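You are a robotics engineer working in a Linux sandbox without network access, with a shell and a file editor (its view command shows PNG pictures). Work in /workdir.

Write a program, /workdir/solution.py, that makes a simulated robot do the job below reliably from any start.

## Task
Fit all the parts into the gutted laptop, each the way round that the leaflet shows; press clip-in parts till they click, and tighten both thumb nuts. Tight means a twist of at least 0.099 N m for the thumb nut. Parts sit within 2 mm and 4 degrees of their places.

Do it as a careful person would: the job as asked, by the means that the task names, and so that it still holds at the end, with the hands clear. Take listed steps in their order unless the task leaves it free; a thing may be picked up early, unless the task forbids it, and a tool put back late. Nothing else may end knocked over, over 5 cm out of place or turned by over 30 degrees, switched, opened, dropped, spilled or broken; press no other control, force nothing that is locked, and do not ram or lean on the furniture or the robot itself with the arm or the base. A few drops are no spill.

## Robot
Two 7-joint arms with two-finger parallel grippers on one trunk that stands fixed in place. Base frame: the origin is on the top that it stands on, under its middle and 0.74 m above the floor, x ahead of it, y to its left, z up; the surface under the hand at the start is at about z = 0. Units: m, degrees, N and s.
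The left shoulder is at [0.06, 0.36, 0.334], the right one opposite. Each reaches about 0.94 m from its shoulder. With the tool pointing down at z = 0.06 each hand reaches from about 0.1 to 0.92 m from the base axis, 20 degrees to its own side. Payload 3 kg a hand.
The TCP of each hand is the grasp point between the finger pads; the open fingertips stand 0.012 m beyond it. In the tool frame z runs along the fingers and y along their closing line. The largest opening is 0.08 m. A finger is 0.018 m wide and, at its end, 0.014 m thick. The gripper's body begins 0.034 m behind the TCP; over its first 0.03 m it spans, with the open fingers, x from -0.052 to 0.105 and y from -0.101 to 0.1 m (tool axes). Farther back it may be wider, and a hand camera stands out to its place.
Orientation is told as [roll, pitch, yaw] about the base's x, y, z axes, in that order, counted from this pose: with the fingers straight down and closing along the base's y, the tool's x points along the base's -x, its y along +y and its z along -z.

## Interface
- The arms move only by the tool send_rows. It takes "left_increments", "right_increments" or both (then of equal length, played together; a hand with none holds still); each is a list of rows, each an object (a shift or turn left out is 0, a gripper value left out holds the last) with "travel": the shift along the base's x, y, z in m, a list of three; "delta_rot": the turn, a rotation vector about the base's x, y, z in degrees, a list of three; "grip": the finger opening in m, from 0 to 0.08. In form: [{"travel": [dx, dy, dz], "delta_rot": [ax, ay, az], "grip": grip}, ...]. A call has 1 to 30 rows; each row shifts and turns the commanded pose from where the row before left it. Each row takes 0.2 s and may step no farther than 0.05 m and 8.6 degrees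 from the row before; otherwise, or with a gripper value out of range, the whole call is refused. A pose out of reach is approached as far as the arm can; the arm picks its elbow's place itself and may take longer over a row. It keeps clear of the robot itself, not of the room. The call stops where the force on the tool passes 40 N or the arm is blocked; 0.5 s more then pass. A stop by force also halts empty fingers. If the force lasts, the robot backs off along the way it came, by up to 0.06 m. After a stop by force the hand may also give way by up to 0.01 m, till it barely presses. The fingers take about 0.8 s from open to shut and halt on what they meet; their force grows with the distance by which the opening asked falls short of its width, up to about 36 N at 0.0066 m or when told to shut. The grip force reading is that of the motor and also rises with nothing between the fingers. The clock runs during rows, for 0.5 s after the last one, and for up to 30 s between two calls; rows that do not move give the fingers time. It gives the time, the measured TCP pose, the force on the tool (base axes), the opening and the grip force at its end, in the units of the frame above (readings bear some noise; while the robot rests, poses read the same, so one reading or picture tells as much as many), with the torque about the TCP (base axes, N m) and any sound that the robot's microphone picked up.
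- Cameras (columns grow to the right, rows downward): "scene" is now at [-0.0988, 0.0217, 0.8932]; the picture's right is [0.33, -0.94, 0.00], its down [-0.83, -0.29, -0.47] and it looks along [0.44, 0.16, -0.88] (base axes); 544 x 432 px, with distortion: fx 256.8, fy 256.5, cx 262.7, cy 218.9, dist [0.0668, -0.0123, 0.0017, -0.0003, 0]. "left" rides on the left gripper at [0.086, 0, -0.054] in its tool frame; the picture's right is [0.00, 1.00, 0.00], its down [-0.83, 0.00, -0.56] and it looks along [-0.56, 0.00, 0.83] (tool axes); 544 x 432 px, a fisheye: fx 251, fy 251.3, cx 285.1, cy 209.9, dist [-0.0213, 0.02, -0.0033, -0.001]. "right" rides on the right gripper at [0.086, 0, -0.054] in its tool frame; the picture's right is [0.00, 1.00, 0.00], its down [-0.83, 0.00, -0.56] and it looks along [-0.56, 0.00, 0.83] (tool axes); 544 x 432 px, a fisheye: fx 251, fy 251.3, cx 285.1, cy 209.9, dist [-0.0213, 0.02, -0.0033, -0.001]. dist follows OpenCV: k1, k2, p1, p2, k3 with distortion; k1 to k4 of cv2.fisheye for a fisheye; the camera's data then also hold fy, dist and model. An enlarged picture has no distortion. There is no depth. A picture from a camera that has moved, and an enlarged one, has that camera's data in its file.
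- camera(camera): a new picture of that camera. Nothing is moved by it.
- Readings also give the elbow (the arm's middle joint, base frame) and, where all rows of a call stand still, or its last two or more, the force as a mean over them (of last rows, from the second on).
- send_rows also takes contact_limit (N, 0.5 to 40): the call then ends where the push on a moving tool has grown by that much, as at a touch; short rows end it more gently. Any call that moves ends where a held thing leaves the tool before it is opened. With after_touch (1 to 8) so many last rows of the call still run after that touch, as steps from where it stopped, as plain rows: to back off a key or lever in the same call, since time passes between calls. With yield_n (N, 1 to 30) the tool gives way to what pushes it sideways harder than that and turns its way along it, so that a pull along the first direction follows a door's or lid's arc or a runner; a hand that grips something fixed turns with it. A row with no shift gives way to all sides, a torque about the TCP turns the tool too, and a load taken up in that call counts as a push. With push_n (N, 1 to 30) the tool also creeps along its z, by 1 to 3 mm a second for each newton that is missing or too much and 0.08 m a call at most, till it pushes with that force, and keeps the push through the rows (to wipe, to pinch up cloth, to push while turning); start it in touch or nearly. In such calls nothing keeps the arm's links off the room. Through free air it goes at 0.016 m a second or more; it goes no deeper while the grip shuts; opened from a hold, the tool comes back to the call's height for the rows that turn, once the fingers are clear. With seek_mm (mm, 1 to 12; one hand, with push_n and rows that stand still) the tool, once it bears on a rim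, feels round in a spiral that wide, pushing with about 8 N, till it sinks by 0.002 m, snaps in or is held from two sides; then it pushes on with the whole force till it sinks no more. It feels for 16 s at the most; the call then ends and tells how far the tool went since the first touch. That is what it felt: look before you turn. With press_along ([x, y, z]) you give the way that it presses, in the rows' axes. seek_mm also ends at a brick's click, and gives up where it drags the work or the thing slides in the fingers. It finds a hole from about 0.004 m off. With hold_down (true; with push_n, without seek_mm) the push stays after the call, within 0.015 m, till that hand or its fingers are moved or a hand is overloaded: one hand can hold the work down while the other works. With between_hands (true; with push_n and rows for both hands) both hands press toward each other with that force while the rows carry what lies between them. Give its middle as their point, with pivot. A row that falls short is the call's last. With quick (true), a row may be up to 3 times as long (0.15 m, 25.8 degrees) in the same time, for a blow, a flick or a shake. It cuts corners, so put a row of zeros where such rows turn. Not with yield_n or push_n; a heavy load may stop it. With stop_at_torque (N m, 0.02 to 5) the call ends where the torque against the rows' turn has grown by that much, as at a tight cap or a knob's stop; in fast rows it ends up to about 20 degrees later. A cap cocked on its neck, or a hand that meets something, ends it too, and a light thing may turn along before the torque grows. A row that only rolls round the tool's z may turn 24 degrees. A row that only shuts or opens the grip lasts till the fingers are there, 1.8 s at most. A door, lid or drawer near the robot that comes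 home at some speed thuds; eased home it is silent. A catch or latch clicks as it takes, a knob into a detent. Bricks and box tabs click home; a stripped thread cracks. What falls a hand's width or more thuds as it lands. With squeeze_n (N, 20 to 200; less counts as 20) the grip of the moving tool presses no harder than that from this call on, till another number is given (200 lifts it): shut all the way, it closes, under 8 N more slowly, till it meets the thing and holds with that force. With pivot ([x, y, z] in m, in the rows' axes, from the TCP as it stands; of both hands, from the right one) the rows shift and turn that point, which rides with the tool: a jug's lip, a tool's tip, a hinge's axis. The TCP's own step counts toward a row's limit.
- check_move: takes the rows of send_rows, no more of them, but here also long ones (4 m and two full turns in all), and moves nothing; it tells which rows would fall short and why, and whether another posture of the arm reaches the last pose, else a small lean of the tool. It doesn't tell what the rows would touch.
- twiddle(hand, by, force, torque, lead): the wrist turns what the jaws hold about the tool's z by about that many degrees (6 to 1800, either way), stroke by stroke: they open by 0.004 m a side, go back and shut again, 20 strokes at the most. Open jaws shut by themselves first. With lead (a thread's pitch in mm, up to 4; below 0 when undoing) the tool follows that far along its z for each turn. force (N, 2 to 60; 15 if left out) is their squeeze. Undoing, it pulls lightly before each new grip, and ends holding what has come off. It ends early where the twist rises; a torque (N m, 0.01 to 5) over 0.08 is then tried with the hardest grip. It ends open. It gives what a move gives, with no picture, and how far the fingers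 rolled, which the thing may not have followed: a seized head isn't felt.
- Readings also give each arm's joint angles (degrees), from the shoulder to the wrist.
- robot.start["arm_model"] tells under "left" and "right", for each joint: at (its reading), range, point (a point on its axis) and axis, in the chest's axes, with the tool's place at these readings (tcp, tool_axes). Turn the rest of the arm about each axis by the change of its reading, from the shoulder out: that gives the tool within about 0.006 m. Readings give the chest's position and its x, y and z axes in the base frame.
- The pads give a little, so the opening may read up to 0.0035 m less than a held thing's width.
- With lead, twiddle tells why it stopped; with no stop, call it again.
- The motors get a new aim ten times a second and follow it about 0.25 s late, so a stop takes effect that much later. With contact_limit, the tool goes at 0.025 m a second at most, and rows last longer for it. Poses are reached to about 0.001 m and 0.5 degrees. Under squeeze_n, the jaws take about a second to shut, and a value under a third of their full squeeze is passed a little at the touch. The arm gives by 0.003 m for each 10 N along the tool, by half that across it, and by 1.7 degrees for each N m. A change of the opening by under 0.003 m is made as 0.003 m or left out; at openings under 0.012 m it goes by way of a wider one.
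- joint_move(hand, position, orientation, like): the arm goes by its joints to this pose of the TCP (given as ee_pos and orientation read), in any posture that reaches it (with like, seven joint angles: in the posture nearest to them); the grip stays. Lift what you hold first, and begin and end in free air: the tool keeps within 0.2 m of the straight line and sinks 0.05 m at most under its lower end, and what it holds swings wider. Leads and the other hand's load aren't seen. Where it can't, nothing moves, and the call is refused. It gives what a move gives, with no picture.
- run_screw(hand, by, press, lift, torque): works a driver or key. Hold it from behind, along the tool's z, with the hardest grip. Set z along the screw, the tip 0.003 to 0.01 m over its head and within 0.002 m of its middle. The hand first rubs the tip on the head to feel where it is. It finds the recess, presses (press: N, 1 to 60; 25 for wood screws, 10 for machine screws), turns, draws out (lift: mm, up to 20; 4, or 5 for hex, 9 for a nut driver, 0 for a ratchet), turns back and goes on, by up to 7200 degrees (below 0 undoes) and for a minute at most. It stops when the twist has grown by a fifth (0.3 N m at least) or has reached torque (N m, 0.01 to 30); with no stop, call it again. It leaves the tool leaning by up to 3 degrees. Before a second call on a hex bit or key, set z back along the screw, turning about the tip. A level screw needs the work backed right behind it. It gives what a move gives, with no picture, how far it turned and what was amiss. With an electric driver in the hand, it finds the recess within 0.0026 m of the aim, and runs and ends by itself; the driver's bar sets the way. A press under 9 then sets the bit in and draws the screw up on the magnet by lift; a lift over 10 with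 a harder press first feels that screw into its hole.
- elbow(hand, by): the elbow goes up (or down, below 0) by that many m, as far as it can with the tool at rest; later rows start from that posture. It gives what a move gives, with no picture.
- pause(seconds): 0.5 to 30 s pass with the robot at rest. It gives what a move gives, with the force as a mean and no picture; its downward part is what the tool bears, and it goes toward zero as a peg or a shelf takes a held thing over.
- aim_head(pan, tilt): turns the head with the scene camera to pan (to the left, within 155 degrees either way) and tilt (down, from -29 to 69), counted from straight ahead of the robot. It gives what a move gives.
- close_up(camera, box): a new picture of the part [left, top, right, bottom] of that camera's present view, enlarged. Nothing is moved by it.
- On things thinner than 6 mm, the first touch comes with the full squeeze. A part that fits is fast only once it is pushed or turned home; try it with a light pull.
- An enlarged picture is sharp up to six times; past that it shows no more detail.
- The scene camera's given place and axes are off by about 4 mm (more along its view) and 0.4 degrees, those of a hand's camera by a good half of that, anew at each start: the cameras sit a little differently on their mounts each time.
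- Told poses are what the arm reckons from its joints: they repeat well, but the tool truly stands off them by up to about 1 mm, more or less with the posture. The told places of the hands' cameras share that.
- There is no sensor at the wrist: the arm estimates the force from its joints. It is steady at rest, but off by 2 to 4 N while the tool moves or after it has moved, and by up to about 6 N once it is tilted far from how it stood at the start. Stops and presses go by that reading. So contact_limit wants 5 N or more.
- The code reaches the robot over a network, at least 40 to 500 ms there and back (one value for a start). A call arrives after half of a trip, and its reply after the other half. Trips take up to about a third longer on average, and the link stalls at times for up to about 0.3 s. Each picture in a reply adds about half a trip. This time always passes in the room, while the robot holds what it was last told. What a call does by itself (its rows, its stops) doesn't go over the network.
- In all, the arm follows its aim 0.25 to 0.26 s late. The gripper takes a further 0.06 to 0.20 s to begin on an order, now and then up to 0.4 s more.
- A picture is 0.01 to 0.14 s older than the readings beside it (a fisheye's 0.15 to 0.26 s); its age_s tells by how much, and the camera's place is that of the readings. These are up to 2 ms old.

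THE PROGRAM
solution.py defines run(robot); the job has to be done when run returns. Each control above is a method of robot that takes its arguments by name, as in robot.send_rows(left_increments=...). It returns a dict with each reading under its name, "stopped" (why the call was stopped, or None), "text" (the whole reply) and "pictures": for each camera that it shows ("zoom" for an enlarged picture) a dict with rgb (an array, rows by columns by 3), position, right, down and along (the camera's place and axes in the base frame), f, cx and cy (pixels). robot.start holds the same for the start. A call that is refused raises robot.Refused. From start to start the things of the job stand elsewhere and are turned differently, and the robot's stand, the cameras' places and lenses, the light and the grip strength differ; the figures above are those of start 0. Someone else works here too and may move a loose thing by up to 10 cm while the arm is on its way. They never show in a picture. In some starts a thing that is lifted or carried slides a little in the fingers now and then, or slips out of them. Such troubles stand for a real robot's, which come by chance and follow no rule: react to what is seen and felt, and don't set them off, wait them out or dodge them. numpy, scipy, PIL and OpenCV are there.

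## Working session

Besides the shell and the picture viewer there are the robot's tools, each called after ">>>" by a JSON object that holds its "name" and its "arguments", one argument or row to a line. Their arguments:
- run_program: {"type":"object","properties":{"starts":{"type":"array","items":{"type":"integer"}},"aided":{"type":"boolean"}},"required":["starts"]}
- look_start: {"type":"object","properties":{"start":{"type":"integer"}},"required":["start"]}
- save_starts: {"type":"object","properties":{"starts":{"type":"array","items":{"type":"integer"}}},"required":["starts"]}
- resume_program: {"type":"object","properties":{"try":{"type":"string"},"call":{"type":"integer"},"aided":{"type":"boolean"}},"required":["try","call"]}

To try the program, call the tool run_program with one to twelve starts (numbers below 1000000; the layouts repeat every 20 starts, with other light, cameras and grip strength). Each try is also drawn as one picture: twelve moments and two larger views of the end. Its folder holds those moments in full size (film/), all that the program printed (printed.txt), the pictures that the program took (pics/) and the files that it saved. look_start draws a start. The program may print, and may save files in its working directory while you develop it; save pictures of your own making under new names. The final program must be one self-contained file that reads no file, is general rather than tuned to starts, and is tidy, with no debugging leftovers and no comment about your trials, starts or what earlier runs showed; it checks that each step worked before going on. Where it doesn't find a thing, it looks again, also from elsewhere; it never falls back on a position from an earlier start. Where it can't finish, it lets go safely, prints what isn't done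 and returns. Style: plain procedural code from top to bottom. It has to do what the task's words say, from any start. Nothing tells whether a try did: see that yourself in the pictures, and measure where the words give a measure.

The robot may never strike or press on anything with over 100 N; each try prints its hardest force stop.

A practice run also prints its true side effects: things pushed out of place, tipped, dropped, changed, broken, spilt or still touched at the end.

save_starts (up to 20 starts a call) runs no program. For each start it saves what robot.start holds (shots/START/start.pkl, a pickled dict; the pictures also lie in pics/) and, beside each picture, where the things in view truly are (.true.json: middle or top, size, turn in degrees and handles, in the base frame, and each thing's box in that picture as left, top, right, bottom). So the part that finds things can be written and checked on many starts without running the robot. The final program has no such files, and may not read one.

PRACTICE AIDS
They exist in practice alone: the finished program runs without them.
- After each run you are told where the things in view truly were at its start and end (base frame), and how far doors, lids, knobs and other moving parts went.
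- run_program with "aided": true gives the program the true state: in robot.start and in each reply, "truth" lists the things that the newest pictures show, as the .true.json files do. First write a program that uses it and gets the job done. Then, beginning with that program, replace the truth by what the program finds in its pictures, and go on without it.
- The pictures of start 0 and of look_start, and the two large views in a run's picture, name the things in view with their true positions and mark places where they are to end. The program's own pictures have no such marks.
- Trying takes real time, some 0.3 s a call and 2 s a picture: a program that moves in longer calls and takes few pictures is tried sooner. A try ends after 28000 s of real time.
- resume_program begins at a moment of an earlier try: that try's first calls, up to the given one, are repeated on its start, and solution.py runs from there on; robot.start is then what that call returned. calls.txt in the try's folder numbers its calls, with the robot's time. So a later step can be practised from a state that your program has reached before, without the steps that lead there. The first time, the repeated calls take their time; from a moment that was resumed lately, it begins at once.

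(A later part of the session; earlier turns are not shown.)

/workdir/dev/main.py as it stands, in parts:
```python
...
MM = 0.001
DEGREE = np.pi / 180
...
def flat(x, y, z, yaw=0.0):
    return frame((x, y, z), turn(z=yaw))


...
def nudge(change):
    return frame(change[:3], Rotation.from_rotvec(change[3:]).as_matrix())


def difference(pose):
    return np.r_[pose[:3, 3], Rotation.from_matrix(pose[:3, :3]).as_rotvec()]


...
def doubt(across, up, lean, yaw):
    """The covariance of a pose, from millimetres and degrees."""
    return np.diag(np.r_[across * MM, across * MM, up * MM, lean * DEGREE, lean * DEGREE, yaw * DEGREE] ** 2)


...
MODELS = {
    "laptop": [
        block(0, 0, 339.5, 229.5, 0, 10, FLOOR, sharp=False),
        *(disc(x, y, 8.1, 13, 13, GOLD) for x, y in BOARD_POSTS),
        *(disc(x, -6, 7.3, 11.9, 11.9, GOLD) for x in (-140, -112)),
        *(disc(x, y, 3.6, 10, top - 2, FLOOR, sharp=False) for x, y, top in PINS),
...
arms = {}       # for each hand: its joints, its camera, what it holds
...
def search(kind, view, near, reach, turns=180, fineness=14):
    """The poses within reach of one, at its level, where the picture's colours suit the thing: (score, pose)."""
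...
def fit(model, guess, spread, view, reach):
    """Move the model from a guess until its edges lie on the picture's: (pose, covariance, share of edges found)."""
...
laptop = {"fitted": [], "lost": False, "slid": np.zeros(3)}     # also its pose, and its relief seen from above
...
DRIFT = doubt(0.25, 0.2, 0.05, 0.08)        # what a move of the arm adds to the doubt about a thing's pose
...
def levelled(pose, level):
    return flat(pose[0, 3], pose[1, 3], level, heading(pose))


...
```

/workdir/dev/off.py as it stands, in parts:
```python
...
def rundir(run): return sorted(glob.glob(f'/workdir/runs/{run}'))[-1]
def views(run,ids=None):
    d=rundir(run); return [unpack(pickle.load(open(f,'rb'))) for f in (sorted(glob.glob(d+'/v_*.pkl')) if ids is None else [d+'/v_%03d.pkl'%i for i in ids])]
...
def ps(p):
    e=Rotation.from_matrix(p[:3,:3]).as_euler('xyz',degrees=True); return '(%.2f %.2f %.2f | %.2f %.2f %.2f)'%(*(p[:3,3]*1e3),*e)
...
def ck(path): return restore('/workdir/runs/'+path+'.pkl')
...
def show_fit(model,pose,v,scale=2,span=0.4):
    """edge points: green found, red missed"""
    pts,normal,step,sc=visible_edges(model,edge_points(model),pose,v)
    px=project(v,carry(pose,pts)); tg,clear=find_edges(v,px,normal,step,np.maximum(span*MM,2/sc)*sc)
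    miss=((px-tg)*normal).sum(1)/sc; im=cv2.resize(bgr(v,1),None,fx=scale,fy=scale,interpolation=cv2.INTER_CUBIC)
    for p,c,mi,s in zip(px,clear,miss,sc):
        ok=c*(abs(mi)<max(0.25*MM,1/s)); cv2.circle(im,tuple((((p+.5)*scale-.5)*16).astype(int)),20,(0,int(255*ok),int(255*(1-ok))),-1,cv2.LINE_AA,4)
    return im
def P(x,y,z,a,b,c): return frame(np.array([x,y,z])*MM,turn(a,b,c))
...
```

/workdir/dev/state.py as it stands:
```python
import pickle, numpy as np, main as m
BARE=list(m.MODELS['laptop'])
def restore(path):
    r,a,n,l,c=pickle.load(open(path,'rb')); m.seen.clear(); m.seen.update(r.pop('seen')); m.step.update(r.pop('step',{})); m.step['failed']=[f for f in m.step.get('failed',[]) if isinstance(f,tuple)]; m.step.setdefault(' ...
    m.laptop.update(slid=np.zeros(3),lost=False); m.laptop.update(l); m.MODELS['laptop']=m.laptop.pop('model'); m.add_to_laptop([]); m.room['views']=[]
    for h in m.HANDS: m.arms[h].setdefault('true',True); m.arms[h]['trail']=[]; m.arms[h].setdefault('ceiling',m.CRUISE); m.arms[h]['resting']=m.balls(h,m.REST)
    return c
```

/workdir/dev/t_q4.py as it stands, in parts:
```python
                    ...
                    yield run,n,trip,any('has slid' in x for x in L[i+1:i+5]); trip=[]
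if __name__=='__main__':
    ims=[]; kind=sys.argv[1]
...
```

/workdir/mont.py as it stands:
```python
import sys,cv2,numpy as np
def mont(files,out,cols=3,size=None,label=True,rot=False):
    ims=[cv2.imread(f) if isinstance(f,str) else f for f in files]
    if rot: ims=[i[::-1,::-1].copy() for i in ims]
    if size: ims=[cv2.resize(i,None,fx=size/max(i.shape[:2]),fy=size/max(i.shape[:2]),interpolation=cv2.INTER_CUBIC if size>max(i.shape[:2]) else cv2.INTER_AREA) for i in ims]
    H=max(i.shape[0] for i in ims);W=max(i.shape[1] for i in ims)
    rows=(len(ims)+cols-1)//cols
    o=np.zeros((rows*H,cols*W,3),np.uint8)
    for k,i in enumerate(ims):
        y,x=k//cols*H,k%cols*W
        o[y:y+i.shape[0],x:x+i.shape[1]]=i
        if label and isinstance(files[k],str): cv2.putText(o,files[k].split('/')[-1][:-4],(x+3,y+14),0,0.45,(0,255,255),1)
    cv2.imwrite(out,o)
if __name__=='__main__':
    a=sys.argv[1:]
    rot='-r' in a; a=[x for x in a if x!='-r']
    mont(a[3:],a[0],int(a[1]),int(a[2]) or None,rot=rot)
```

View /workdir/o.png

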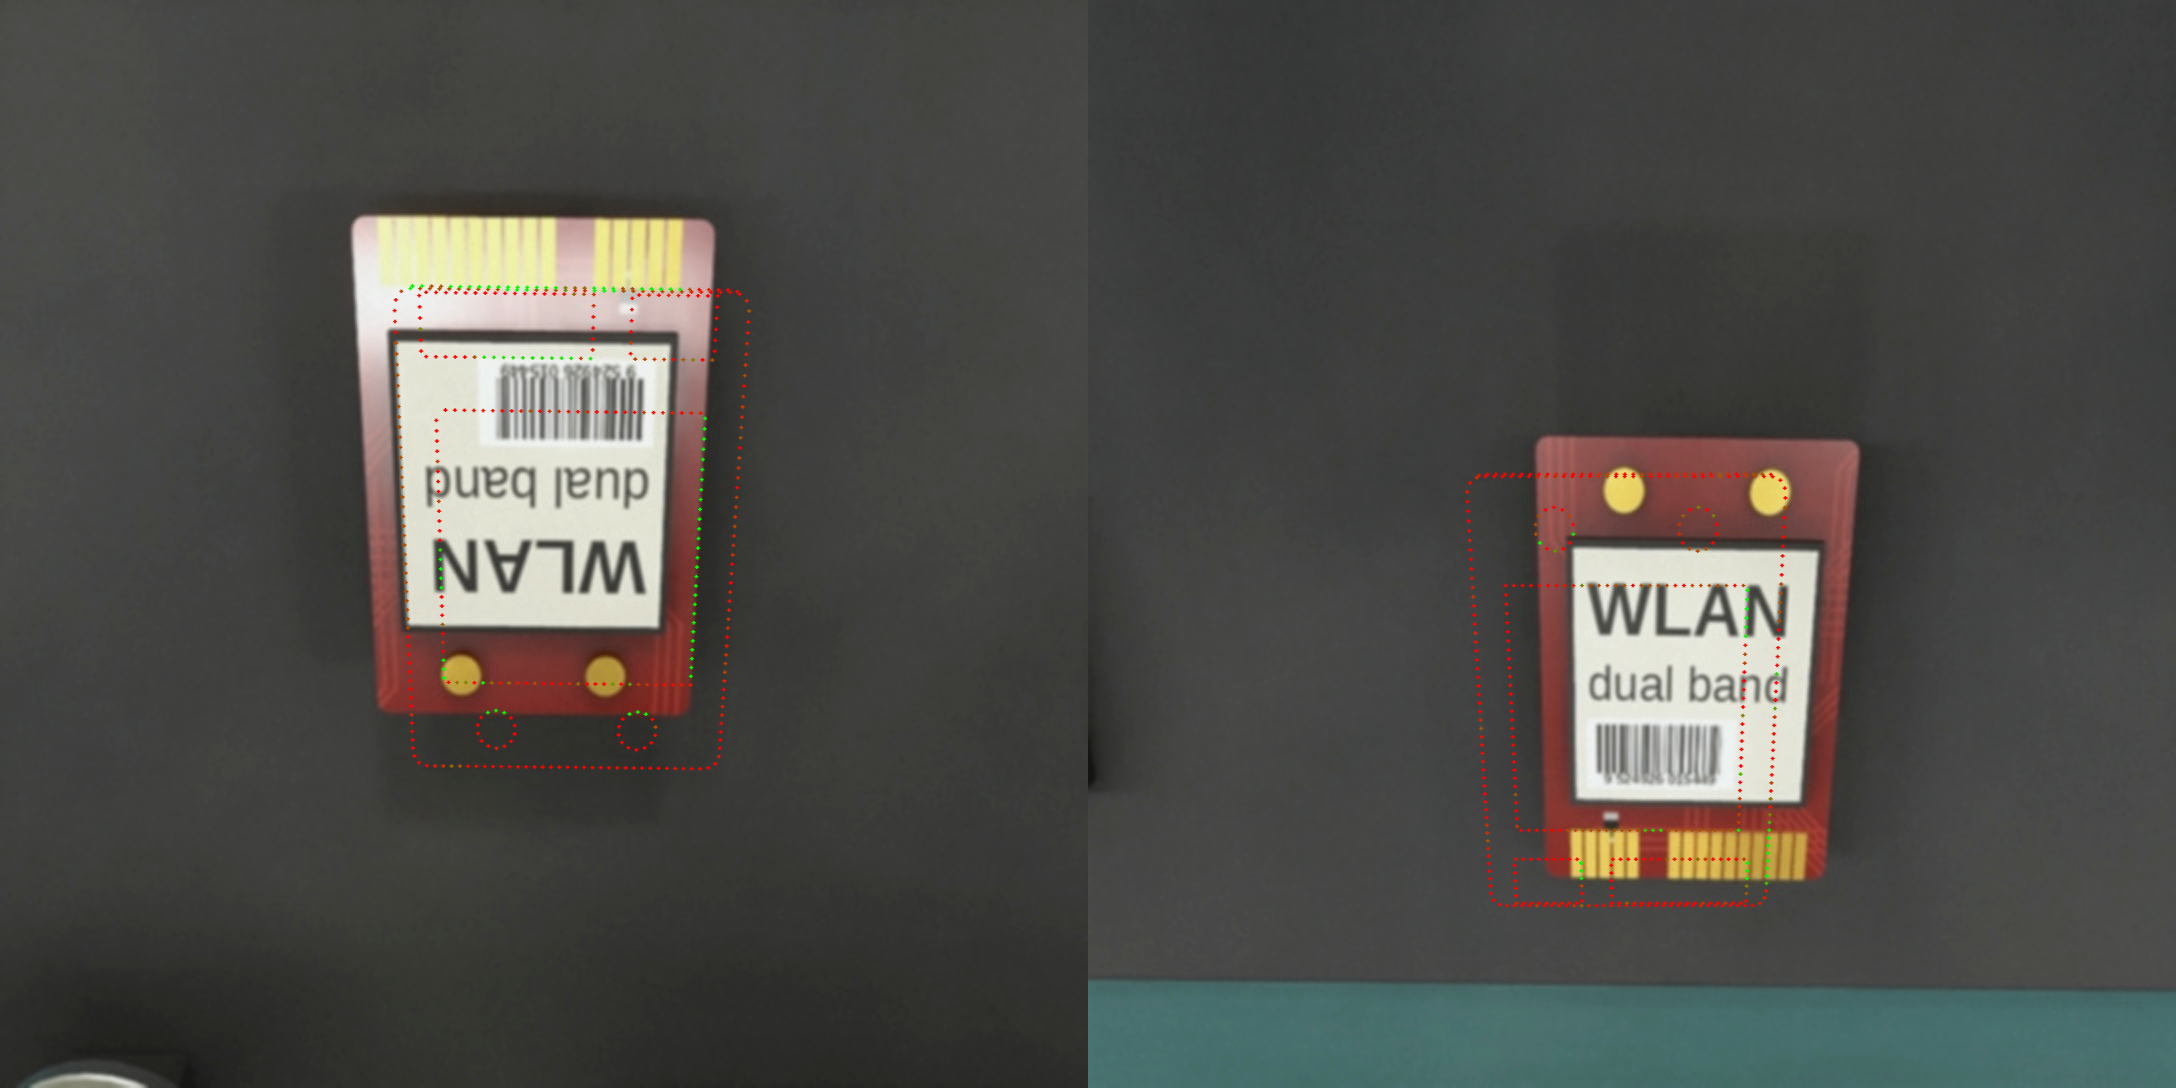

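```bash
cd /workdir && grep -h '<calibrate' runs/078_*/log.txt | cut -c1-200; sed -n '/<calibrate.*right/,/STEP 0/p' runs/078_start138/log.txt | cut -c1-200 | head -70
```

```text
  91   255 <calibrate 36.2s ('right', '(0.29 1.00 -1.93 | -0.18 -0.05 -0.00)', '(281.11 275.27 -0.50 | 0.00 0.00 -90.62)')
 126   276 <calibrate 21.5s ('left', '(1.86 1.07 -0.03 | -0.27 -0.24 0.11)', '(281.16 274.51 -0.90 | 0.00 0.00 -91.09)')
  95   278 <calibrate 31.4s ('right', '(-0.64 5.02 -0.35 | -0.13 0.03 -0.03)', '(323.83 421.24 0.30 | 0.00 0.00 -89.59)')
 131   302 <calibrate 23.4s ('left', '(1.42 0.98 -1.81 | 0.03 -0.28 0.04)', '(325.18 421.58 0.00 | 0.00 0.00 -89.57)')
  89   260 <calibrate 34.4s ('right', '(-0.77 0.65 -2.10 | 0.02 -0.09 -0.03)', '(284.90 260.59 -0.50 | 0.00 0.00 -89.97)')
 124   281 <calibrate 20.5s ('left', '(0.06 -1.38 4.66 | -0.19 0.37 -0.59)', '(283.66 262.09 -0.30 | 0.00 0.00 -89.44)')
  89   269 <calibrate 26.9s ('right', '(-3.48 -0.18 0.25 | -0.14 0.16 0.01)', '(317.42 312.81 0.00 | 0.00 0.00 -86.47)')
 125   290 <calibrate 21.9s ('left', '(0.41 -0.96 -1.19 | -0.14 0.17 0.22)', '(316.55 312.74 -0.40 | 0.00 0.00 -86.50)')
  90   267 <calibrate 30.3s ('right', '(1.29 1.68 0.60 | -0.02 0.18 -0.02)', '(338.74 307.87 -1.20 | 0.00 0.00 -85.50)')
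 126   288 <calibrate 20.7s ('left', '(-0.94 -0.13 -2.82 | 0.26 0.18 -0.08)', '(338.21 307.87 -0.70 | 0.00 0.00 -85.16)')
  92   282 <calibrate 26.8s ('right', '(0.09 -2.20 -0.17 | 0.03 -0.22 0.17)', '(296.16 153.47 -0.50 | 0.00 0.00 -93.64)')
 133   308 <calibrate 25.9s ('left', '(-0.43 -1.59 -1.10 | -0.16 -0.04 0.10)', '(295.97 152.83 -0.40 | 0.00 0.00 -93.39)')
  90   274 <calibrate 25.9s ('right', '(0.35 -0.22 -2.82 | 0.06 -0.28 0.18)', '(314.55 211.20 -0.40 | 0.00 0.00 -88.44)')
 125   295 <calibrate 20.3s ('left', '(-2.61 0.27 -1.25 | -0.20 0.06 0.06)', '(315.07 210.71 -0.40 | 0.00 0.00 -88.43)')
  89   272 <calibrate 25.7s ('right', '(1.64 0.09 8.37 | 0.01 -0.03 -0.10)', '(314.16 306.99 -0.40 | 0.00 0.00 -83.63)')
 124   294 <calibrate 22.2s ('left', '(1.57 -0.40 2.54 | -0.01 0.18 0.09)', '(313.28 307.76 -0.70 | 0.00 0.00 -83.80)')
  92   271 <calibrate 25.6s ('right', '(0.89 -0.50 2.56 | -0.21 0.17 -0.33)', '(311.33 164.17 -0.90 | 0.00 0.00 -93.69)')
 132   295 <calibrate 24.5s ('left', '(-0.65 -0.16 3.50 | -0.11 -0.10 -0.20)', '(309.79 164.85 -0.50 | 0.00 0.00 -93.41)')
  90   276 <calibrate 27.4s ('right', '(-1.55 2.31 4.71 | -0.27 -0.23 0.24)', '(359.09 302.88 -0.70 | 0.00 0.00 -89.56)')
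 125   297 <calibrate 21.3s ('left', '(-1.29 -2.66 6.49 | 0.15 0.05 0.05)', '(358.99 304.15 -0.40 | 0.00 0.00 -89.39)')
  89   262 <calibrate 24.3s ('right', '(-0.19 -0.13 -0.57 | -0.21 -0.17 -0.00)', '(331.21 195.86 -0.40 | 0.00 0.00 -89.78)')
 130   288 <calibrate 25.6s ('left', '(-2.01 0.51 3.22 | 0.10 -0.08 -0.18)', '(330.48 195.38 -0.50 | 0.00 0.00 -89.59)')
  94   272 <calibrate 28.3s ('right', '(0.97 -0.80 -2.11 | 0.00 0.21 -0.33)', '(329.86 413.02 -0.60 | 0.00 0.00 -90.47)')
 131   294 <calibrate 22.1s ('left', '(0.83 1.61 -4.67 | -0.19 -0.04 0.32)', '(331.06 412.33 -0.60 | 0.00 0.00 -90.77)')
  89   260 <calibrate 34.4s ('right', '(-0.77 0.65 -2.10 | 0.02 -0.09 -0.03)', '(284.90 260.59 -0.50 | 0.00 0.00 -89.97)')
  90   261 join r  1.0 t 156.4 (467.6 -51.8 357.9) [-0.2, -0.2, 59.8] F [-2.1, 0.9, -2.2] gap 0.0798 gf 0.0  
  91   262 join r  0.0 t 158.5 (446.2 -230.6 501.1) [0.1, -0.1, 52.6] F [2.0, 1.1, -2.5] gap 0.0798 gf 0.1  
  92   262 join r  1.0 t 160.7 (296.1 -360.1 645.9) [0.0, 0.1, 44.8] F [-1.8, -0.7, -0.8] gap 0.0798 gf 0.1  
  93   263 join l  1.0 t 163.2 (279.3 204.5 250.1) [-0.1, -0.1, -35.5] F [1.0, -0.4, 1.9] gap 0.0801 gf 0.2  
  94   263 picture 21 left [ 0.32   0.176 -0.   ] 0.16
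  95   264 join l  0.0 t 165.3 (321.8 189.7 170.3) [0.1, 0.1, 4.5] F [0.5, -0.2, 0.5] gap 0.0801 gf 0.1  
  96   264 join l  4.0 t 167.2 (334.2 189.1 90.3) [-0.1, -0.2, 44.8] F [0.1, -0.2, 2.0] gap 0.0801 gf 0.3  
  97   265 picture 22 left [ 0.32   0.176 -0.   ] 0.16
  98   266 join l  1.0 t 171.5 (303.6 211.6 120.4) [-0.1, 0.2, 114.6] F [0.5, -0.5, 1.1] gap 0.0801 gf 0.1  
  99   266 picture 23 left [ 0.32   0.176 -0.   ] 0.16
 100   267 join l  1.0 t 175.8 (332.6 126.9 120.3) [-0.1, -0.1, -75.4] F [2.6, -0.9, 1.2] gap 0.0801 gf 0.1  
 101   268 picture 24 left [ 0.32   0.176 -0.   ] 0.16
 102   269 join l  1.0 t 180.1 (281.9 185.8 120.4) [-0.2, 0.1, 164.7] F [1.6, 0.2, -0.2] gap 0.0801 gf 0.0  
 103   270 picture 25 left [ 0.32   0.176 -0.   ] 0.16
 104   271 join l  3.0 t 184.4 (311.0 157.6 90.4) [0.2, 0.0, -115.2] F [1.6, -0.3, 0.5] gap 0.0801 gf 0.1  
 105   271 picture 26 left [ 0.32   0.176 -0.   ] 0.16
 106   272 join l  4.0 t 187.2 (320.0 175.6 75.3) [0.2, 0.0, -35.4] F [0.4, -1.8, 1.4] gap 0.0801 gf 0.1  
 107   273 picture 27 left [ 0.32   0.176 -0.   ] 0.16
 108   273 join l  4.0 t 188.2 (319.9 175.1 70.5) [0.2, 0.0, -35.4] F [0.8, -1.1, 2.0] gap 0.0801 gf 0.1  
 109   273 send l  ([0.0, 0.0, 0.0], [0, 0, 0]) t 190.3 (319.8 175.2 70.2) [0.2, 0.0, -35.4] F [0.7, -1.1, 2.0] gap 0.0 gf 28.9  
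 110   274 send l  ([0.1, 0.4, -25.5], [-0.2, 0.1, 0.1]) t 191.3 (320.6 175.5 44.5) [-0.5, 0.0, -35.4] F [-0.1, -0.9, 2.3] gap 0.0 gf 28.4  
 111   274 send l  ([0.0, 0.0, -2.5], [0.0, -0.0, -0.0]) t 192.7 (320.7 175.2 42.0) [-0.5, 0.0, -35.4] F [0.1, -0.9, 2.5] gap 0.0 gf 28.8  
 112   274 send l  ([0.0, 0.0, -2.5], [0.0, -0.0, -0.0]) t 194.0 (320.7 175.7 40.0) [-0.5, 0.0, -35.4] F [0.4, -1.2, 2.4] gap 0.0 gf 28.5  
 113   274 send l  ([0.0, 0.0, -2.5], [0.0, -0.0, -0.0]) t 195.4 (320.5 175.6 37.7) [-0.5, 0.0, -35.4] F [0.3, -1.4, 2.6] gap 0.0 gf 28.6  
 114   275 send l  ([0.0, 0.0, -2.5], [0.0, -0.0, -0.0]) t 196.8 (320.6 175.4 35.3) [-0.5, 0.0, -35.4] F [0.3, -1.4, 2.2] gap 0.0 gf 29.0  
 115   275 send l  ([0.0, 0.0, -2.5], [0.0, -0.0, -0.0]) t 198.1 (320.3 175.6 32.2) [-0.5, 0.0, -35.4] F [0.3, -0.9, 2.5] gap 0.0 gf 28.6  
 116   276 send l  ([0.0, 0.0, -2.5], [0.0, -0.0, -0.0]) t 199.5 (320.5 175.5 30.7) [-0.5, 0.0, -35.4] F [0.3, -0.9, 2.4] gap 0.0 gf 29.0  
 117   276 send l  ([0.0, 0.0, -2.5], [0.0, -0.0, -0.0]) t 200.9 (320.5 175.5 27.5) [-0.5, 0.0, -35.4] F [0.3, -0.9, 2.6] gap 0.0 gf 29.2  
 118   277 send l  ([0.0, 0.0, -2.5], [0.0, -0.0, -0.0]) t 202.2 (320.4 175.7 25.3) [-0.5, 0.0, -35.4] F [0.2, -0.5, 2.7] gap 0.0 gf 28.8  
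 119   277 send l  ([0.0, 0.0, -2.5], [0.0, -0.0, -0.0]) t 203.6 (320.3 175.6 23.1) [-0.5, 0.0, -35.4] F [0.5, -0.2, 2.6] gap 0.0 gf 28.9  
 120   277 send l  ([0.0, 0.0, -2.5], [0.0, -0.0, -0.0]) t 205.0 (320.2 175.6 22.4) [-0.3, 0.0, -35.4] F [-0.7, 0.7, 8.5] gap 0.0 gf 29.1  
 121   278 send l  ([0.0, 0.0, 2.4], [0, 0, 0]) t 205.9 (320.2 175.7 23.2) [-0.4, 0.0, -35.4] F [0.7, -0.3, 1.6] gap 0.0 gf 29.1  
 122   278 send l  ([-0.3, -0.1, 46.8], [0.3, -0.2, 0.1]) t 207.1 (319.6 175.6 70.0) [0.2, -0.1, -35.4] F [0.5, -1.0, -0.2] gap 0.0 gf 28.9  
 123   278 send l  ([0.0, 0.0, 0.0], [0, 0, 0]) t 208.9 (319.7 175.6 69.9) [0.2, 0.0, -35.4] F [0.5, -1.0, -0.1] gap 0.0798 gf 0.0  
 124   279 picture 28 left [ 0.32   0.176 -0.   ] 0.16
 124   281 <calibrate 20.5s ('left', '(0.06 -1.38 4.66 | -0.19 0.37 -0.59)', '(283.66 262.09 -0.30 | 0.00 0.00 -89.44)')
 124   281 CHECKPOINT ready call 124
 124   281 STEP 0 main board
```

```bash
cd /workdir && cat > /tmp/t2.py <<'E'
import sys; sys.path.insert(0,'/workdir/dev')
from off import *
run=sys.argv[1]; hand=sys.argv[2]; ids=list(map(int,sys.argv[3].split(',')))
ck(run+'/ck_ready')
V=views(run,ids)
for v in V: v['maps']={}
place=levelled(laptop['pose'],arms[hand]['level'])
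print(ps(place), ps(arms[hand]['mount']))
ims=[]
for v in V:
    v['pose']=v['told']@arms[hand]['mount']
    for sp,re in ((doubt(6,4,.4,1),9*MM),(doubt(2,2,.4,.5),2.5*MM),(doubt(2,2,.4,.5),MM)):
        pose,u,share=fit(MODELS['laptop'],place,sp,v,re)
        print(v['n'],re,ps(inv(place)@pose),'%.2f'%share,np.round(np.sqrt(np.diag(u))[:3]*1e3,2))
    ims.append(show_fit(MODELS['laptop'],place,v,1))
ims=[cv2.resize(i,(544,544)) for i in ims]+[np.zeros((544,544,3),np.uint8)]*8
cv2.imwrite('o.png',np.vstack([np.hstack(ims[:4]),np.hstack(ims[4:8])]))
E
python /tmp/t2.py 078_start138 left 21,22,23,24,25,26,27,28; grep -E 'fit measure_laptop' runs/078_start138/log.txt | head -20 | cut -c1-200
```

```text
(283.66 262.09 -0.30 | 0.00 0.00 -89.44) (0.06 -1.38 4.66 | -0.19 0.37 -0.59)
21 0.009000000000000001 (0.04 0.05 0.22 | -0.03 0.04 0.03) 0.98 [0.17 0.14 0.29]
21 0.0025 (0.04 0.06 0.22 | -0.03 0.04 0.03) 0.98 [0.17 0.14 0.29]
21 0.001 (0.04 0.06 0.22 | -0.03 0.04 0.03) 0.98 [0.17 0.14 0.29]
22 0.009000000000000001 (3.71 -2.74 0.54 | 0.00 0.22 -0.09) 0.94 [0.1  0.13 0.2 ]
22 0.0025 (-0.27 -0.44 -1.95 | 0.06 0.11 -0.18) 0.61 [0.19 0.26 0.39]
22 0.001 (-0.26 -0.42 -1.99 | 0.07 0.11 -0.19) 0.61 [0.19 0.26 0.38]
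23 0.009000000000000001 (-0.33 0.33 0.25 | 0.02 0.08 -0.02) 0.64 [0.14 0.21 0.27]
23 0.0025 (-0.34 0.31 0.30 | 0.03 0.10 -0.01) 0.63 [0.14 0.21 0.27]
23 0.001 (-0.33 0.32 0.29 | 0.03 0.09 -0.01) 0.63 [0.14 0.21 0.27]
24 0.009000000000000001 (0.05 1.15 0.23 | -0.06 0.06 -0.00) 0.98 [0.13 0.2  0.37]
24 0.0025 (0.05 1.14 0.23 | -0.05 0.07 -0.00) 0.98 [0.13 0.2  0.36]
24 0.001 (0.05 1.14 0.23 | -0.05 0.07 -0.00) 0.98 [0.13 0.2  0.36]
25 0.009000000000000001 (4.92 2.25 0.20 | -0.13 0.14 -0.07) 0.97 [0.12 0.1  0.15]
25 0.0025 (-0.14 0.24 -1.74 | -0.09 -0.10 0.00) 0.58 [0.21 0.19 0.29]
25 0.001 (-0.06 0.27 -1.84 | -0.07 -0.06 0.00) 0.53 [0.21 0.19 0.29]
26 0.009000000000000001 (1.35 2.55 -0.04 | -0.13 -0.02 0.17) 0.98 [0.15 0.19 0.33]
26 0.0025 (0.98 0.78 0.30 | -0.25 0.01 -0.02) 0.55 [0.24 0.31 0.58]
26 0.001 (1.23 0.03 -0.04 | -0.16 -0.05 0.11) 0.54 [0.26 0.39 0.58]
27 0.009000000000000001 (-0.05 -0.57 0.37 | -0.11 -0.03 -0.01) 0.95 [0.21 0.29 0.28]
27 0.0025 (-0.05 -0.55 0.35 | -0.11 -0.03 -0.01) 0.95 [0.21 0.28 0.28]
27 0.001 (-0.05 -0.55 0.36 | -0.11 -0.03 -0.01) 0.95 [0.21 0.28 0.28]
28 0.009000000000000001 (0.07 -0.62 0.14 | -0.13 -0.02 -0.05) 0.96 [0.2  0.28 0.27]
28 0.0025 (0.08 -0.61 0.13 | -0.13 -0.02 -0.05) 0.96 [0.19 0.27 0.27]
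28 0.001 (0.08 -0.61 0.13 | -0.13 -0.02 -0.05) 0.96 [0.19 0.27 0.27]
 155   302    fit measure_laptop v 35 (282.91 262.09 0.06 | -0.07 0.06 -89.31) d (0.00 -0.74 0.36 | -0.07 0.06 0.13) ±(1.50 0.82 0.52 | 0.15 0.13 0.22) share 0.99
 161   306    fit measure_laptop v 37 (283.11 262.10 0.18 | -0.06 0.08 -89.35) d (-0.01 0.19 0.11 | 0.02 0.01 -0.04) ±(0.43 0.31 0.16 | 0.14 0.10 0.10) share 0.88
 166   310    fit measure_laptop v 39 (282.95 262.07 0.19 | -0.02 0.07 -89.34) d (0.03 -0.16 0.01 | 0.04 -0.01 0.01) ±(0.44 0.32 0.20 | 0.13 0.10 0.11) share 0.74
 179   318    fit measure_laptop v 41 (282.68 262.01 0.23 | 0.05 0.06 -89.34) d (0.06 -0.26 0.04 | 0.06 -0.01 -0.00) ±(0.44 0.32 0.25 | 0.13 0.11 0.12) share 0.75
 194   326    fit measure_laptop v 44 (282.86 261.97 0.26 | 0.05 0.06 -89.33) d (0.04 0.18 0.03 | 0.01 0.01 0.01) ±(0.48 0.28 0.17 | 0.13 0.11 0.11) share 0.91
 218   342    fit measure_laptop v 47 (282.78 261.95 0.14 | 0.05 0.07 -89.33) d (0.02 -0.09 -0.12 | -0.00 0.01 0.01) ±(0.53 0.29 0.17 | 0.14 0.11 0.11) share 0.91
 243   355    fit measure_laptop v 50 (282.94 261.88 0.26 | 0.05 0.09 -89.32) d (0.08 0.16 0.12 | -0.00 0.02 0.00) ±(0.54 0.29 0.17 | 0.14 0.11 0.11) share 0.94
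 268   369    fit measure_laptop v 53 (283.07 261.80 0.24 | 0.05 0.10 -89.33) d (0.08 0.13 -0.02 | 0.00 0.01 -0.00) ±(0.55 0.31 0.18 | 0.14 0.11 0.11) share 0.92
 289   381    fit measure_laptop v 55 (283.00 261.80 0.13 | 0.07 0.08 -89.33) d (-0.00 -0.07 -0.11 | 0.02 -0.02 0.00) ±(0.47 0.33 0.19 | 0.13 0.11 0.12) share 0.77
 322   402    fit measure_laptop v 57 (286.89 258.72 -1.47 | -0.06 0.21 -89.67) d (3.63 4.99 -0.55 | 0.07 0.04 0.21) ±(0.13 0.36 0.26 | 0.10 0.09 0.12) share 0.63
 359   432    fit measure_laptop v 64 (286.05 258.45 -1.02 | -0.14 0.13 -89.75) d (0.26 -0.84 0.45 | -0.08 -0.08 -0.08) ±(1.12 0.78 0.46 | 0.14 0.12 0.20) share 0.98
 364   435    fit measure_laptop v 66 (287.07 261.52 -0.11 | -0.06 -0.07 -89.45) d (-3.06 1.04 0.90 | 0.08 -0.20 0.30) ±(0.25 0.28 0.23 | 0.09 0.10 0.10) share 0.99
 369   439    fit measure_laptop v 68 (286.99 261.53 -0.13 | -0.02 -0.07 -89.42) d (-0.01 -0.08 -0.01 | 0.04 0.00 0.03) ±(0.25 0.28 0.24 | 0.09 0.10 0.11) share 0.96
 383   447    fit measure_laptop v 69 (286.03 261.89 -0.11 | -0.02 -0.03 -89.38) d (-0.36 -0.95 0.02 | -0.00 0.04 0.04) ±(0.15 0.17 0.21 | 0.09 0.10 0.06) share 0.98
 445   485    fit measure_laptop v 77 (285.11 260.19 -0.24 | -0.02 -0.08 -89.90) d (1.69 -0.94 -0.13 | -0.01 -0.05 -0.51) ±(0.11 0.13 0.15 | 0.11 0.07 0.06) share 0.84
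 450   488    fit measure_laptop v 79 (285.24 260.34 -0.17 | -0.00 -0.10 -89.91) d (-0.15 0.13 0.07 | 0.02 -0.01 -0.01) ±(0.10 0.11 0.10 | 0.09 0.06 0.06) share 0.76
 455   492    fit measure_laptop v 81 (285.17 260.19 -0.04 | 0.00 -0.09 -89.94) d (0.15 -0.07 0.12 | 0.00 0.01 -0.03) ±(0.11 0.10 0.09 | 0.07 0.06 0.06) share 0.80
 472   500    fit measure_laptop v 82 (285.32 260.11 -0.36 | -0.03 -0.02 -89.93) d (0.08 0.14 -0.31 | -0.03 0.07 0.01) ±(0.11 0.06 0.13 | 0.09 0.07 0.05) share 0.85
 526   536    fit measure_laptop v 89 (285.13 259.74 -0.23 | 0.03 -0.01 -89.94) d (0.36 -0.19 0.13 | 0.06 0.01 -0.01) ±(0.12 0.06 0.11 | 0.08 0.08 0.06) share 0.87
 531   539    fit measure_laptop v 91 (284.82 259.74 0.03 | 0.04 -0.01 -89.93) d (0.00 -0.31 0.26 | 0.01 0.00 0.01) ±(0.11 0.06 0.09 | 0.06 0.07 0.06) share 0.83
```

View /workdir/o.png

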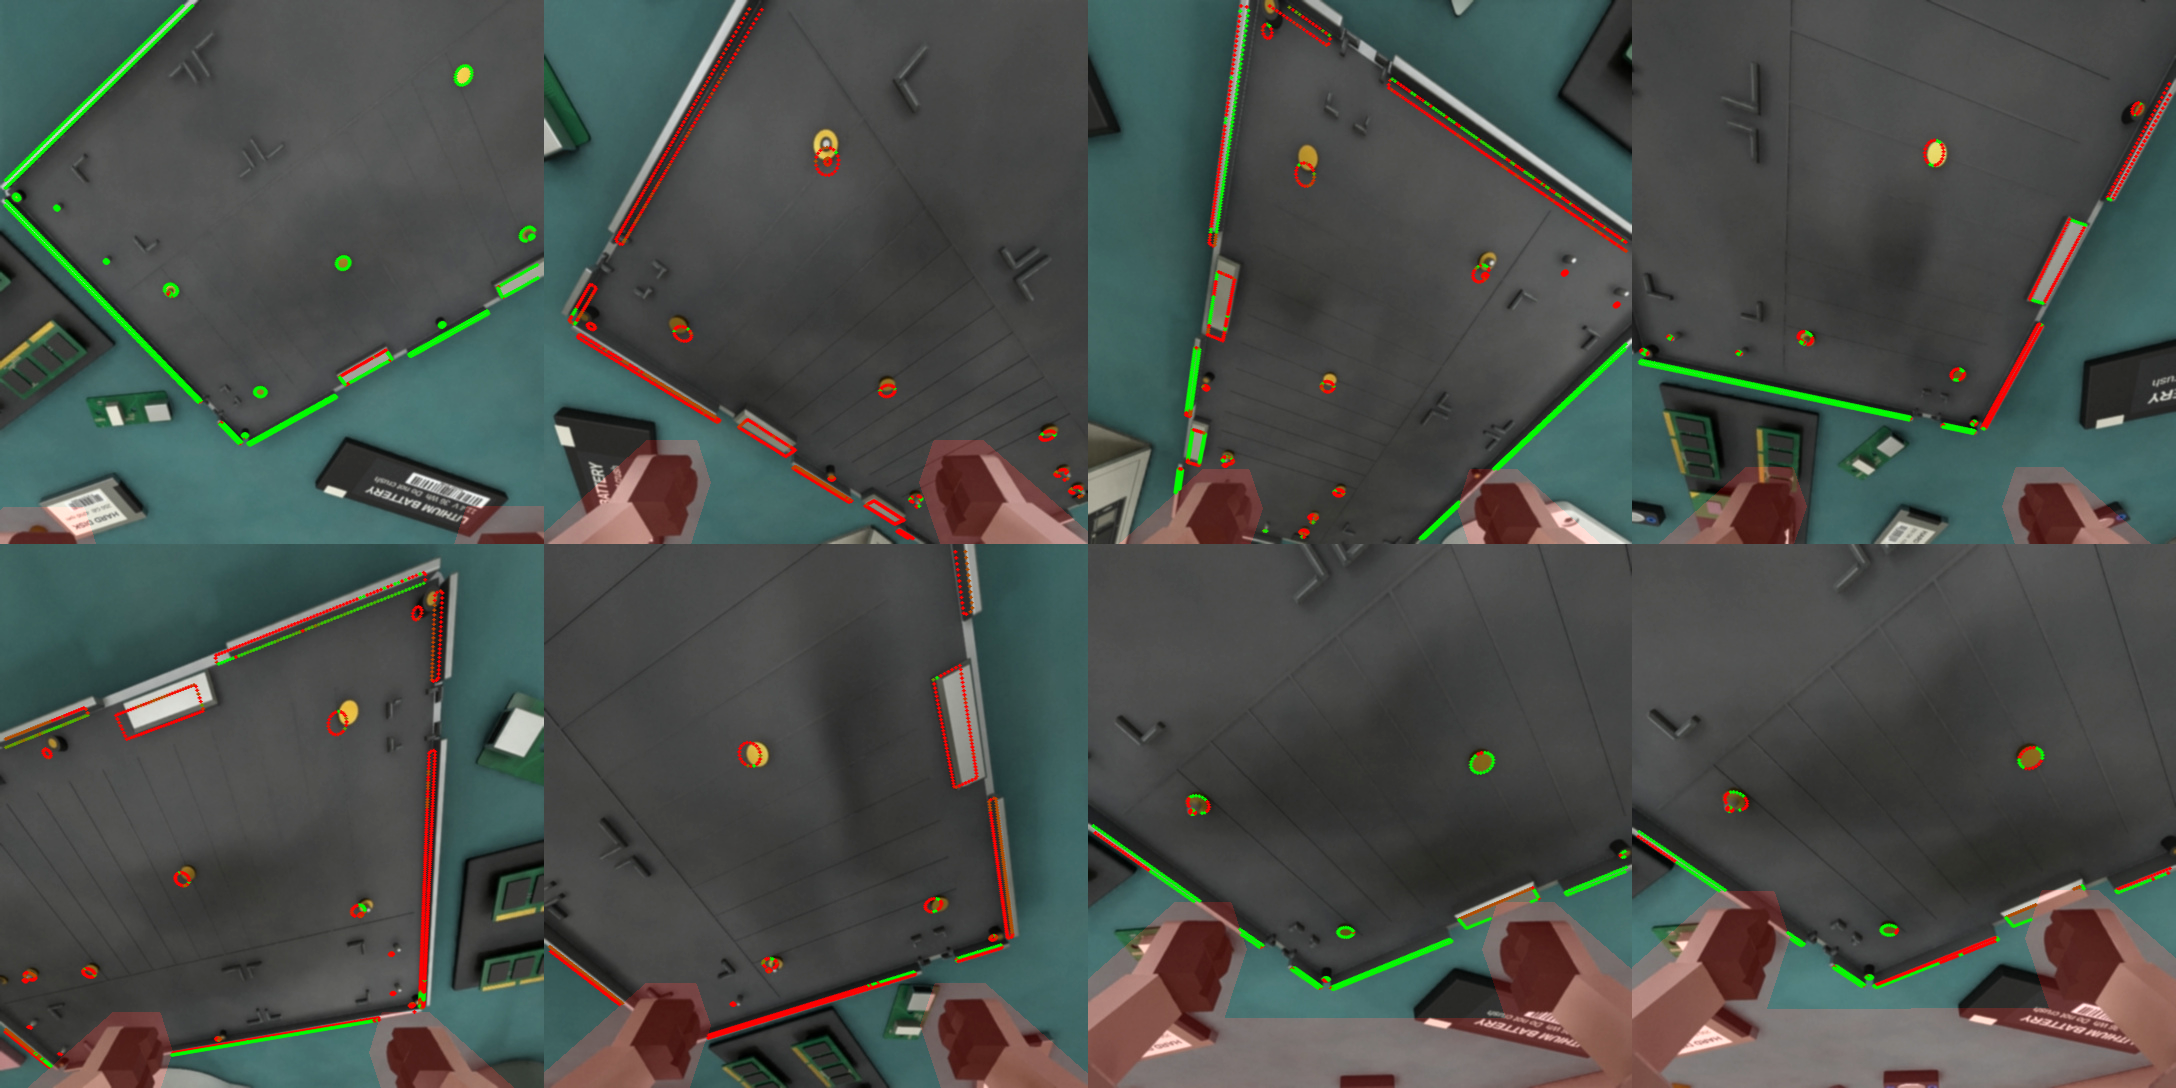

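```bash
cd /workdir && cat > dev/t_cal2.py <<'E'
import sys,re; sys.path.insert(0,'/workdir/dev')
from off import *
def calib_sets(run):
    """(hand, view ids, logged mount, logged place) for each calibration that went through"""
    out=[]; ids=[]; 
    for l in open(rundir(run)+'/log.txt'):
        g=re.search(r'picture (\d+) (\w+) .* 0\.16$',l)
        if g: ids.append((int(g[1]),g[2]))
        if '<calibrate' in l:
            g=re.search(r"\('(\w+)', '\((.*?)\)', '\((.*?)\)'",l)
            if g:
                f=lambda s:P(*[float(x) for x in s.replace('|','').split()])
                out.append((g[1],[i for i,h in ids if h==g[1]],f(g[2]),f(g[3])))
            ids=[]
        if 'STEP 0' in l: break
    return out
def old(views,place,verbose=False):
    mount=np.eye(4)
    coarse, fine = doubt(6, 4, 0.4, 1), doubt(2, 2, 0.4, 0.5)
    for spread, reach in ((coarse, 9 * MM), (fine, 2.5 * MM), (fine, MM)):
        measured = []; sh=[]
        for view in views:
            view["pose"] = view["told"] @ mount
            pose, unsure, share = fit(MODELS["laptop"], place, spread, view, reach); sh.append(share)
            if share > 0.3:
                measured.append((view["told"], inv(view["pose"]) @ pose, inv(np.linalg.cholesky(unsure + DRIFT))))
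        def misses(x):
            truly = place @ flat(x[6], x[7], 0, x[8] / DEGREE)
            return np.concatenate([x[:6] / (5 * MM, 5 * MM, 5 * MM, 0.006, 0.006, 0.006)] + [
                scale @ difference(inv(told @ nudge(x[:6]) @ relative) @ truly) for told, relative, scale in measured])
        x = least_squares(misses, np.zeros(9), loss="soft_l1", x_scale=MM).x
        place, mount = place @ flat(x[6], x[7], 0, x[8] / DEGREE), nudge(x[:6])
        if verbose: print(np.round(sh,2),ps(mount),ps(place))
    return mount,place,sh
if __name__=='__main__':
    run='078_start138'; ck(run+'/ck_ready')
    S=calib_sets(run); print([(s[0],s[1]) for s in S])
    V=views(run,S[1][1])
    old(V,levelled(S[0][3],S[1][3][2,3]),True)
E
python dev/t_cal2.py
cat > /tmp/t3.py <<'E'
import sys; sys.path.insert(0,'/workdir/dev')
from t_cal2 import *
for d in sorted(glob.glob('/workdir/runs/0[67][0-9]_start*')):
    run=d.split('/')[-1]
    if run[:3] not in sys.argv[1:] : continue
    try: ck(run+'/ck_ready')
    except Exception as e: print(run,'no ck'); continue
    for hand,ids,mount,place in calib_sets(run):
        V=views(run,ids); sh=[];ms=[]
        for v in V:
            v['pose']=v['told']@mount; p,u,s=fit(MODELS['laptop'],place,doubt(2,2,.4,.5),v,MM); sh.append(s); ms.append(norm((p-place)[:3,3])*1e3)
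        print(run,hand[0],'min %.2f med %.2f'%(min(sh),np.median(sh)),'maxmiss %.1f'%max(ms),np.round(sh,2) if min(sh)<0.8 else '',flush=True)
E
(python /tmp/t3.py 064 065 066 > /tmp/c1.txt &  python /tmp/t3.py 068 069 070 078 > /tmp/c2.txt; wait); cat /tmp/c1.txt /tmp/c2.txt | awk '$4<0.85' ; cat /tmp/c1.txt /tmp/c2.txt | wc -l;  cat /tmp/c1.txt /tmp/c2.txt | awk '{print $8}' | sort -n | tail -20 | tr '\n' ' '
```

```text
[('right', [12, 13, 14, 15, 16, 17, 18, 19, 20]), ('left', [21, 22, 23, 24, 25, 26, 27, 28])]
[0.98 0.61 0.63 0.98 0.56 0.98 0.95 0.96] (-0.25 -1.21 4.71 | -0.19 0.45 -0.70) (283.71 261.87 -0.30 | 0.00 0.00 -89.31)
[0.98 0.61 0.63 0.98 0.58 0.69 0.95 0.96] (-0.01 -1.27 4.56 | -0.19 0.41 -0.72) (283.57 261.97 -0.30 | 0.00 0.00 -89.30)
[0.98 0.61 0.63 0.98 0.53 0.54 0.95 0.96] (0.01 -1.37 4.66 | -0.19 0.37 -0.58) (283.69 262.08 -0.30 | 0.00 0.00 -89.46)
064_start31 l min 0.46 med 0.85 maxmiss 1.8 [0.98 0.66 0.46 0.97 0.74 0.64 0.96 0.96]
064_start32 l min 0.82 med 0.94 maxmiss 0.3 
064_start38 r min 0.84 med 0.91 maxmiss 1.3 
064_start39 l min 0.80 med 0.96 maxmiss 0.5 [0.96 0.93 0.91 0.96 0.8  0.97 0.96 0.96]
064_start50 r min 0.84 med 0.92 maxmiss 0.4 
064_start53 l min 0.78 med 0.89 maxmiss 0.9 [0.9  0.89 0.89 0.96 0.78 0.9  0.88 0.89]
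065_start30 l min 0.81 med 0.93 maxmiss 0.5 
065_start42 l min 0.76 med 0.95 maxmiss 0.6 [0.97 0.85 0.92 0.98 0.76 0.95 0.95 0.95]
065_start44 l min 0.75 med 0.86 maxmiss 0.3 [0.86 0.83 0.9  0.84 0.98 0.75 0.81 0.96 0.96]
065_start48 r min 0.84 med 0.91 maxmiss 0.4 
065_start48 l min 0.76 med 0.85 maxmiss 0.5 [0.87 0.85 0.87 0.93 0.97 0.8  0.76 0.81 0.79]
065_start55 l min 0.82 med 0.95 maxmiss 0.3 
065_start56 l min 0.79 med 0.91 maxmiss 0.5 [0.91 0.94 0.95 0.79 0.88 0.96 0.88]
065_start57 r min 0.68 med 0.87 maxmiss 0.9 [0.86 0.85 0.82 0.68 0.87 0.92 0.9  0.95 0.93]
066_start42 l min 0.75 med 0.95 maxmiss 0.5 [0.97 0.84 0.92 0.98 0.75 0.96 0.95 0.95]
066_start56 l min 0.78 med 0.91 maxmiss 0.4 [0.91 0.93 0.97 0.78 0.88 0.96 0.89]
066_start70 r min 0.76 med 0.83 maxmiss 0.5 [0.8  0.83 0.95 0.91 0.8  0.84 0.86 0.76 0.78]
068_start109 l min 0.76 med 0.94 maxmiss 0.4 [0.96 0.76 0.97 0.96 0.8  0.9  0.94 0.93]
069_start112 l min 0.78 med 0.95 maxmiss 0.8 [0.94 0.86 0.96 0.95 0.98 0.78 0.98 0.95 0.95]
069_start113 l min 0.82 med 0.95 maxmiss 0.4 
069_start115 l min 0.78 med 0.95 maxmiss 0.5 [0.95 0.92 0.92 0.98 0.78 0.98 0.95 0.94]
069_start119 l min 0.81 med 0.95 maxmiss 0.6 
069_start127 l min 0.73 med 0.91 maxmiss 0.5 [0.73 0.75 0.96 0.87 0.91 0.92 0.93]
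070_start120 l min 0.79 med 0.94 maxmiss 0.4 [0.91 0.92 0.88 0.96 0.79 0.97 0.96 0.96]
070_start121 r min 0.83 med 0.89 maxmiss 0.6 
070_start121 l min 0.82 med 0.95 maxmiss 0.3 
070_start124 l min 0.76 med 0.94 maxmiss 0.3 [0.95 0.84 0.91 0.9  0.98 0.76 0.94 0.96 0.94]
070_start130 l min 0.78 med 0.93 maxmiss 0.7 [0.93 0.87 0.93 0.94 0.98 0.78 0.92 0.93 0.94]
070_start133 l min 0.77 med 0.96 maxmiss 1.1 [0.98 0.92 0.96 0.98 0.77 0.98 0.96 0.95]
078_start136 l min 0.79 med 0.90 maxmiss 1.6 [0.9  0.82 0.96 0.79 0.8  0.94 0.94]
078_start137 r min 0.84 med 0.96 maxmiss 0.4 
078_start138 l min 0.53 med 0.79 maxmiss 1.9 [0.98 0.61 0.63 0.98 0.53 0.54 0.95 0.96]
078_start142 l min 0.76 med 0.89 maxmiss 0.4 [0.87 0.84 0.9  0.98 0.76 0.85 0.94 0.94]
078_start144 r min 0.84 med 0.88 maxmiss 0.7 
078_start144 l min 0.77 med 0.93 maxmiss 0.7 [0.92 0.85 0.93 0.93 0.98 0.77 0.98 0.95 0.96]
164
0.9 0.9 1.0 1.0 1.0 1.0 1.0 1.1 1.1 1.2 1.3 1.3 1.3 1.4 1.5 1.6 1.7 1.8 1.9 1.9 
```

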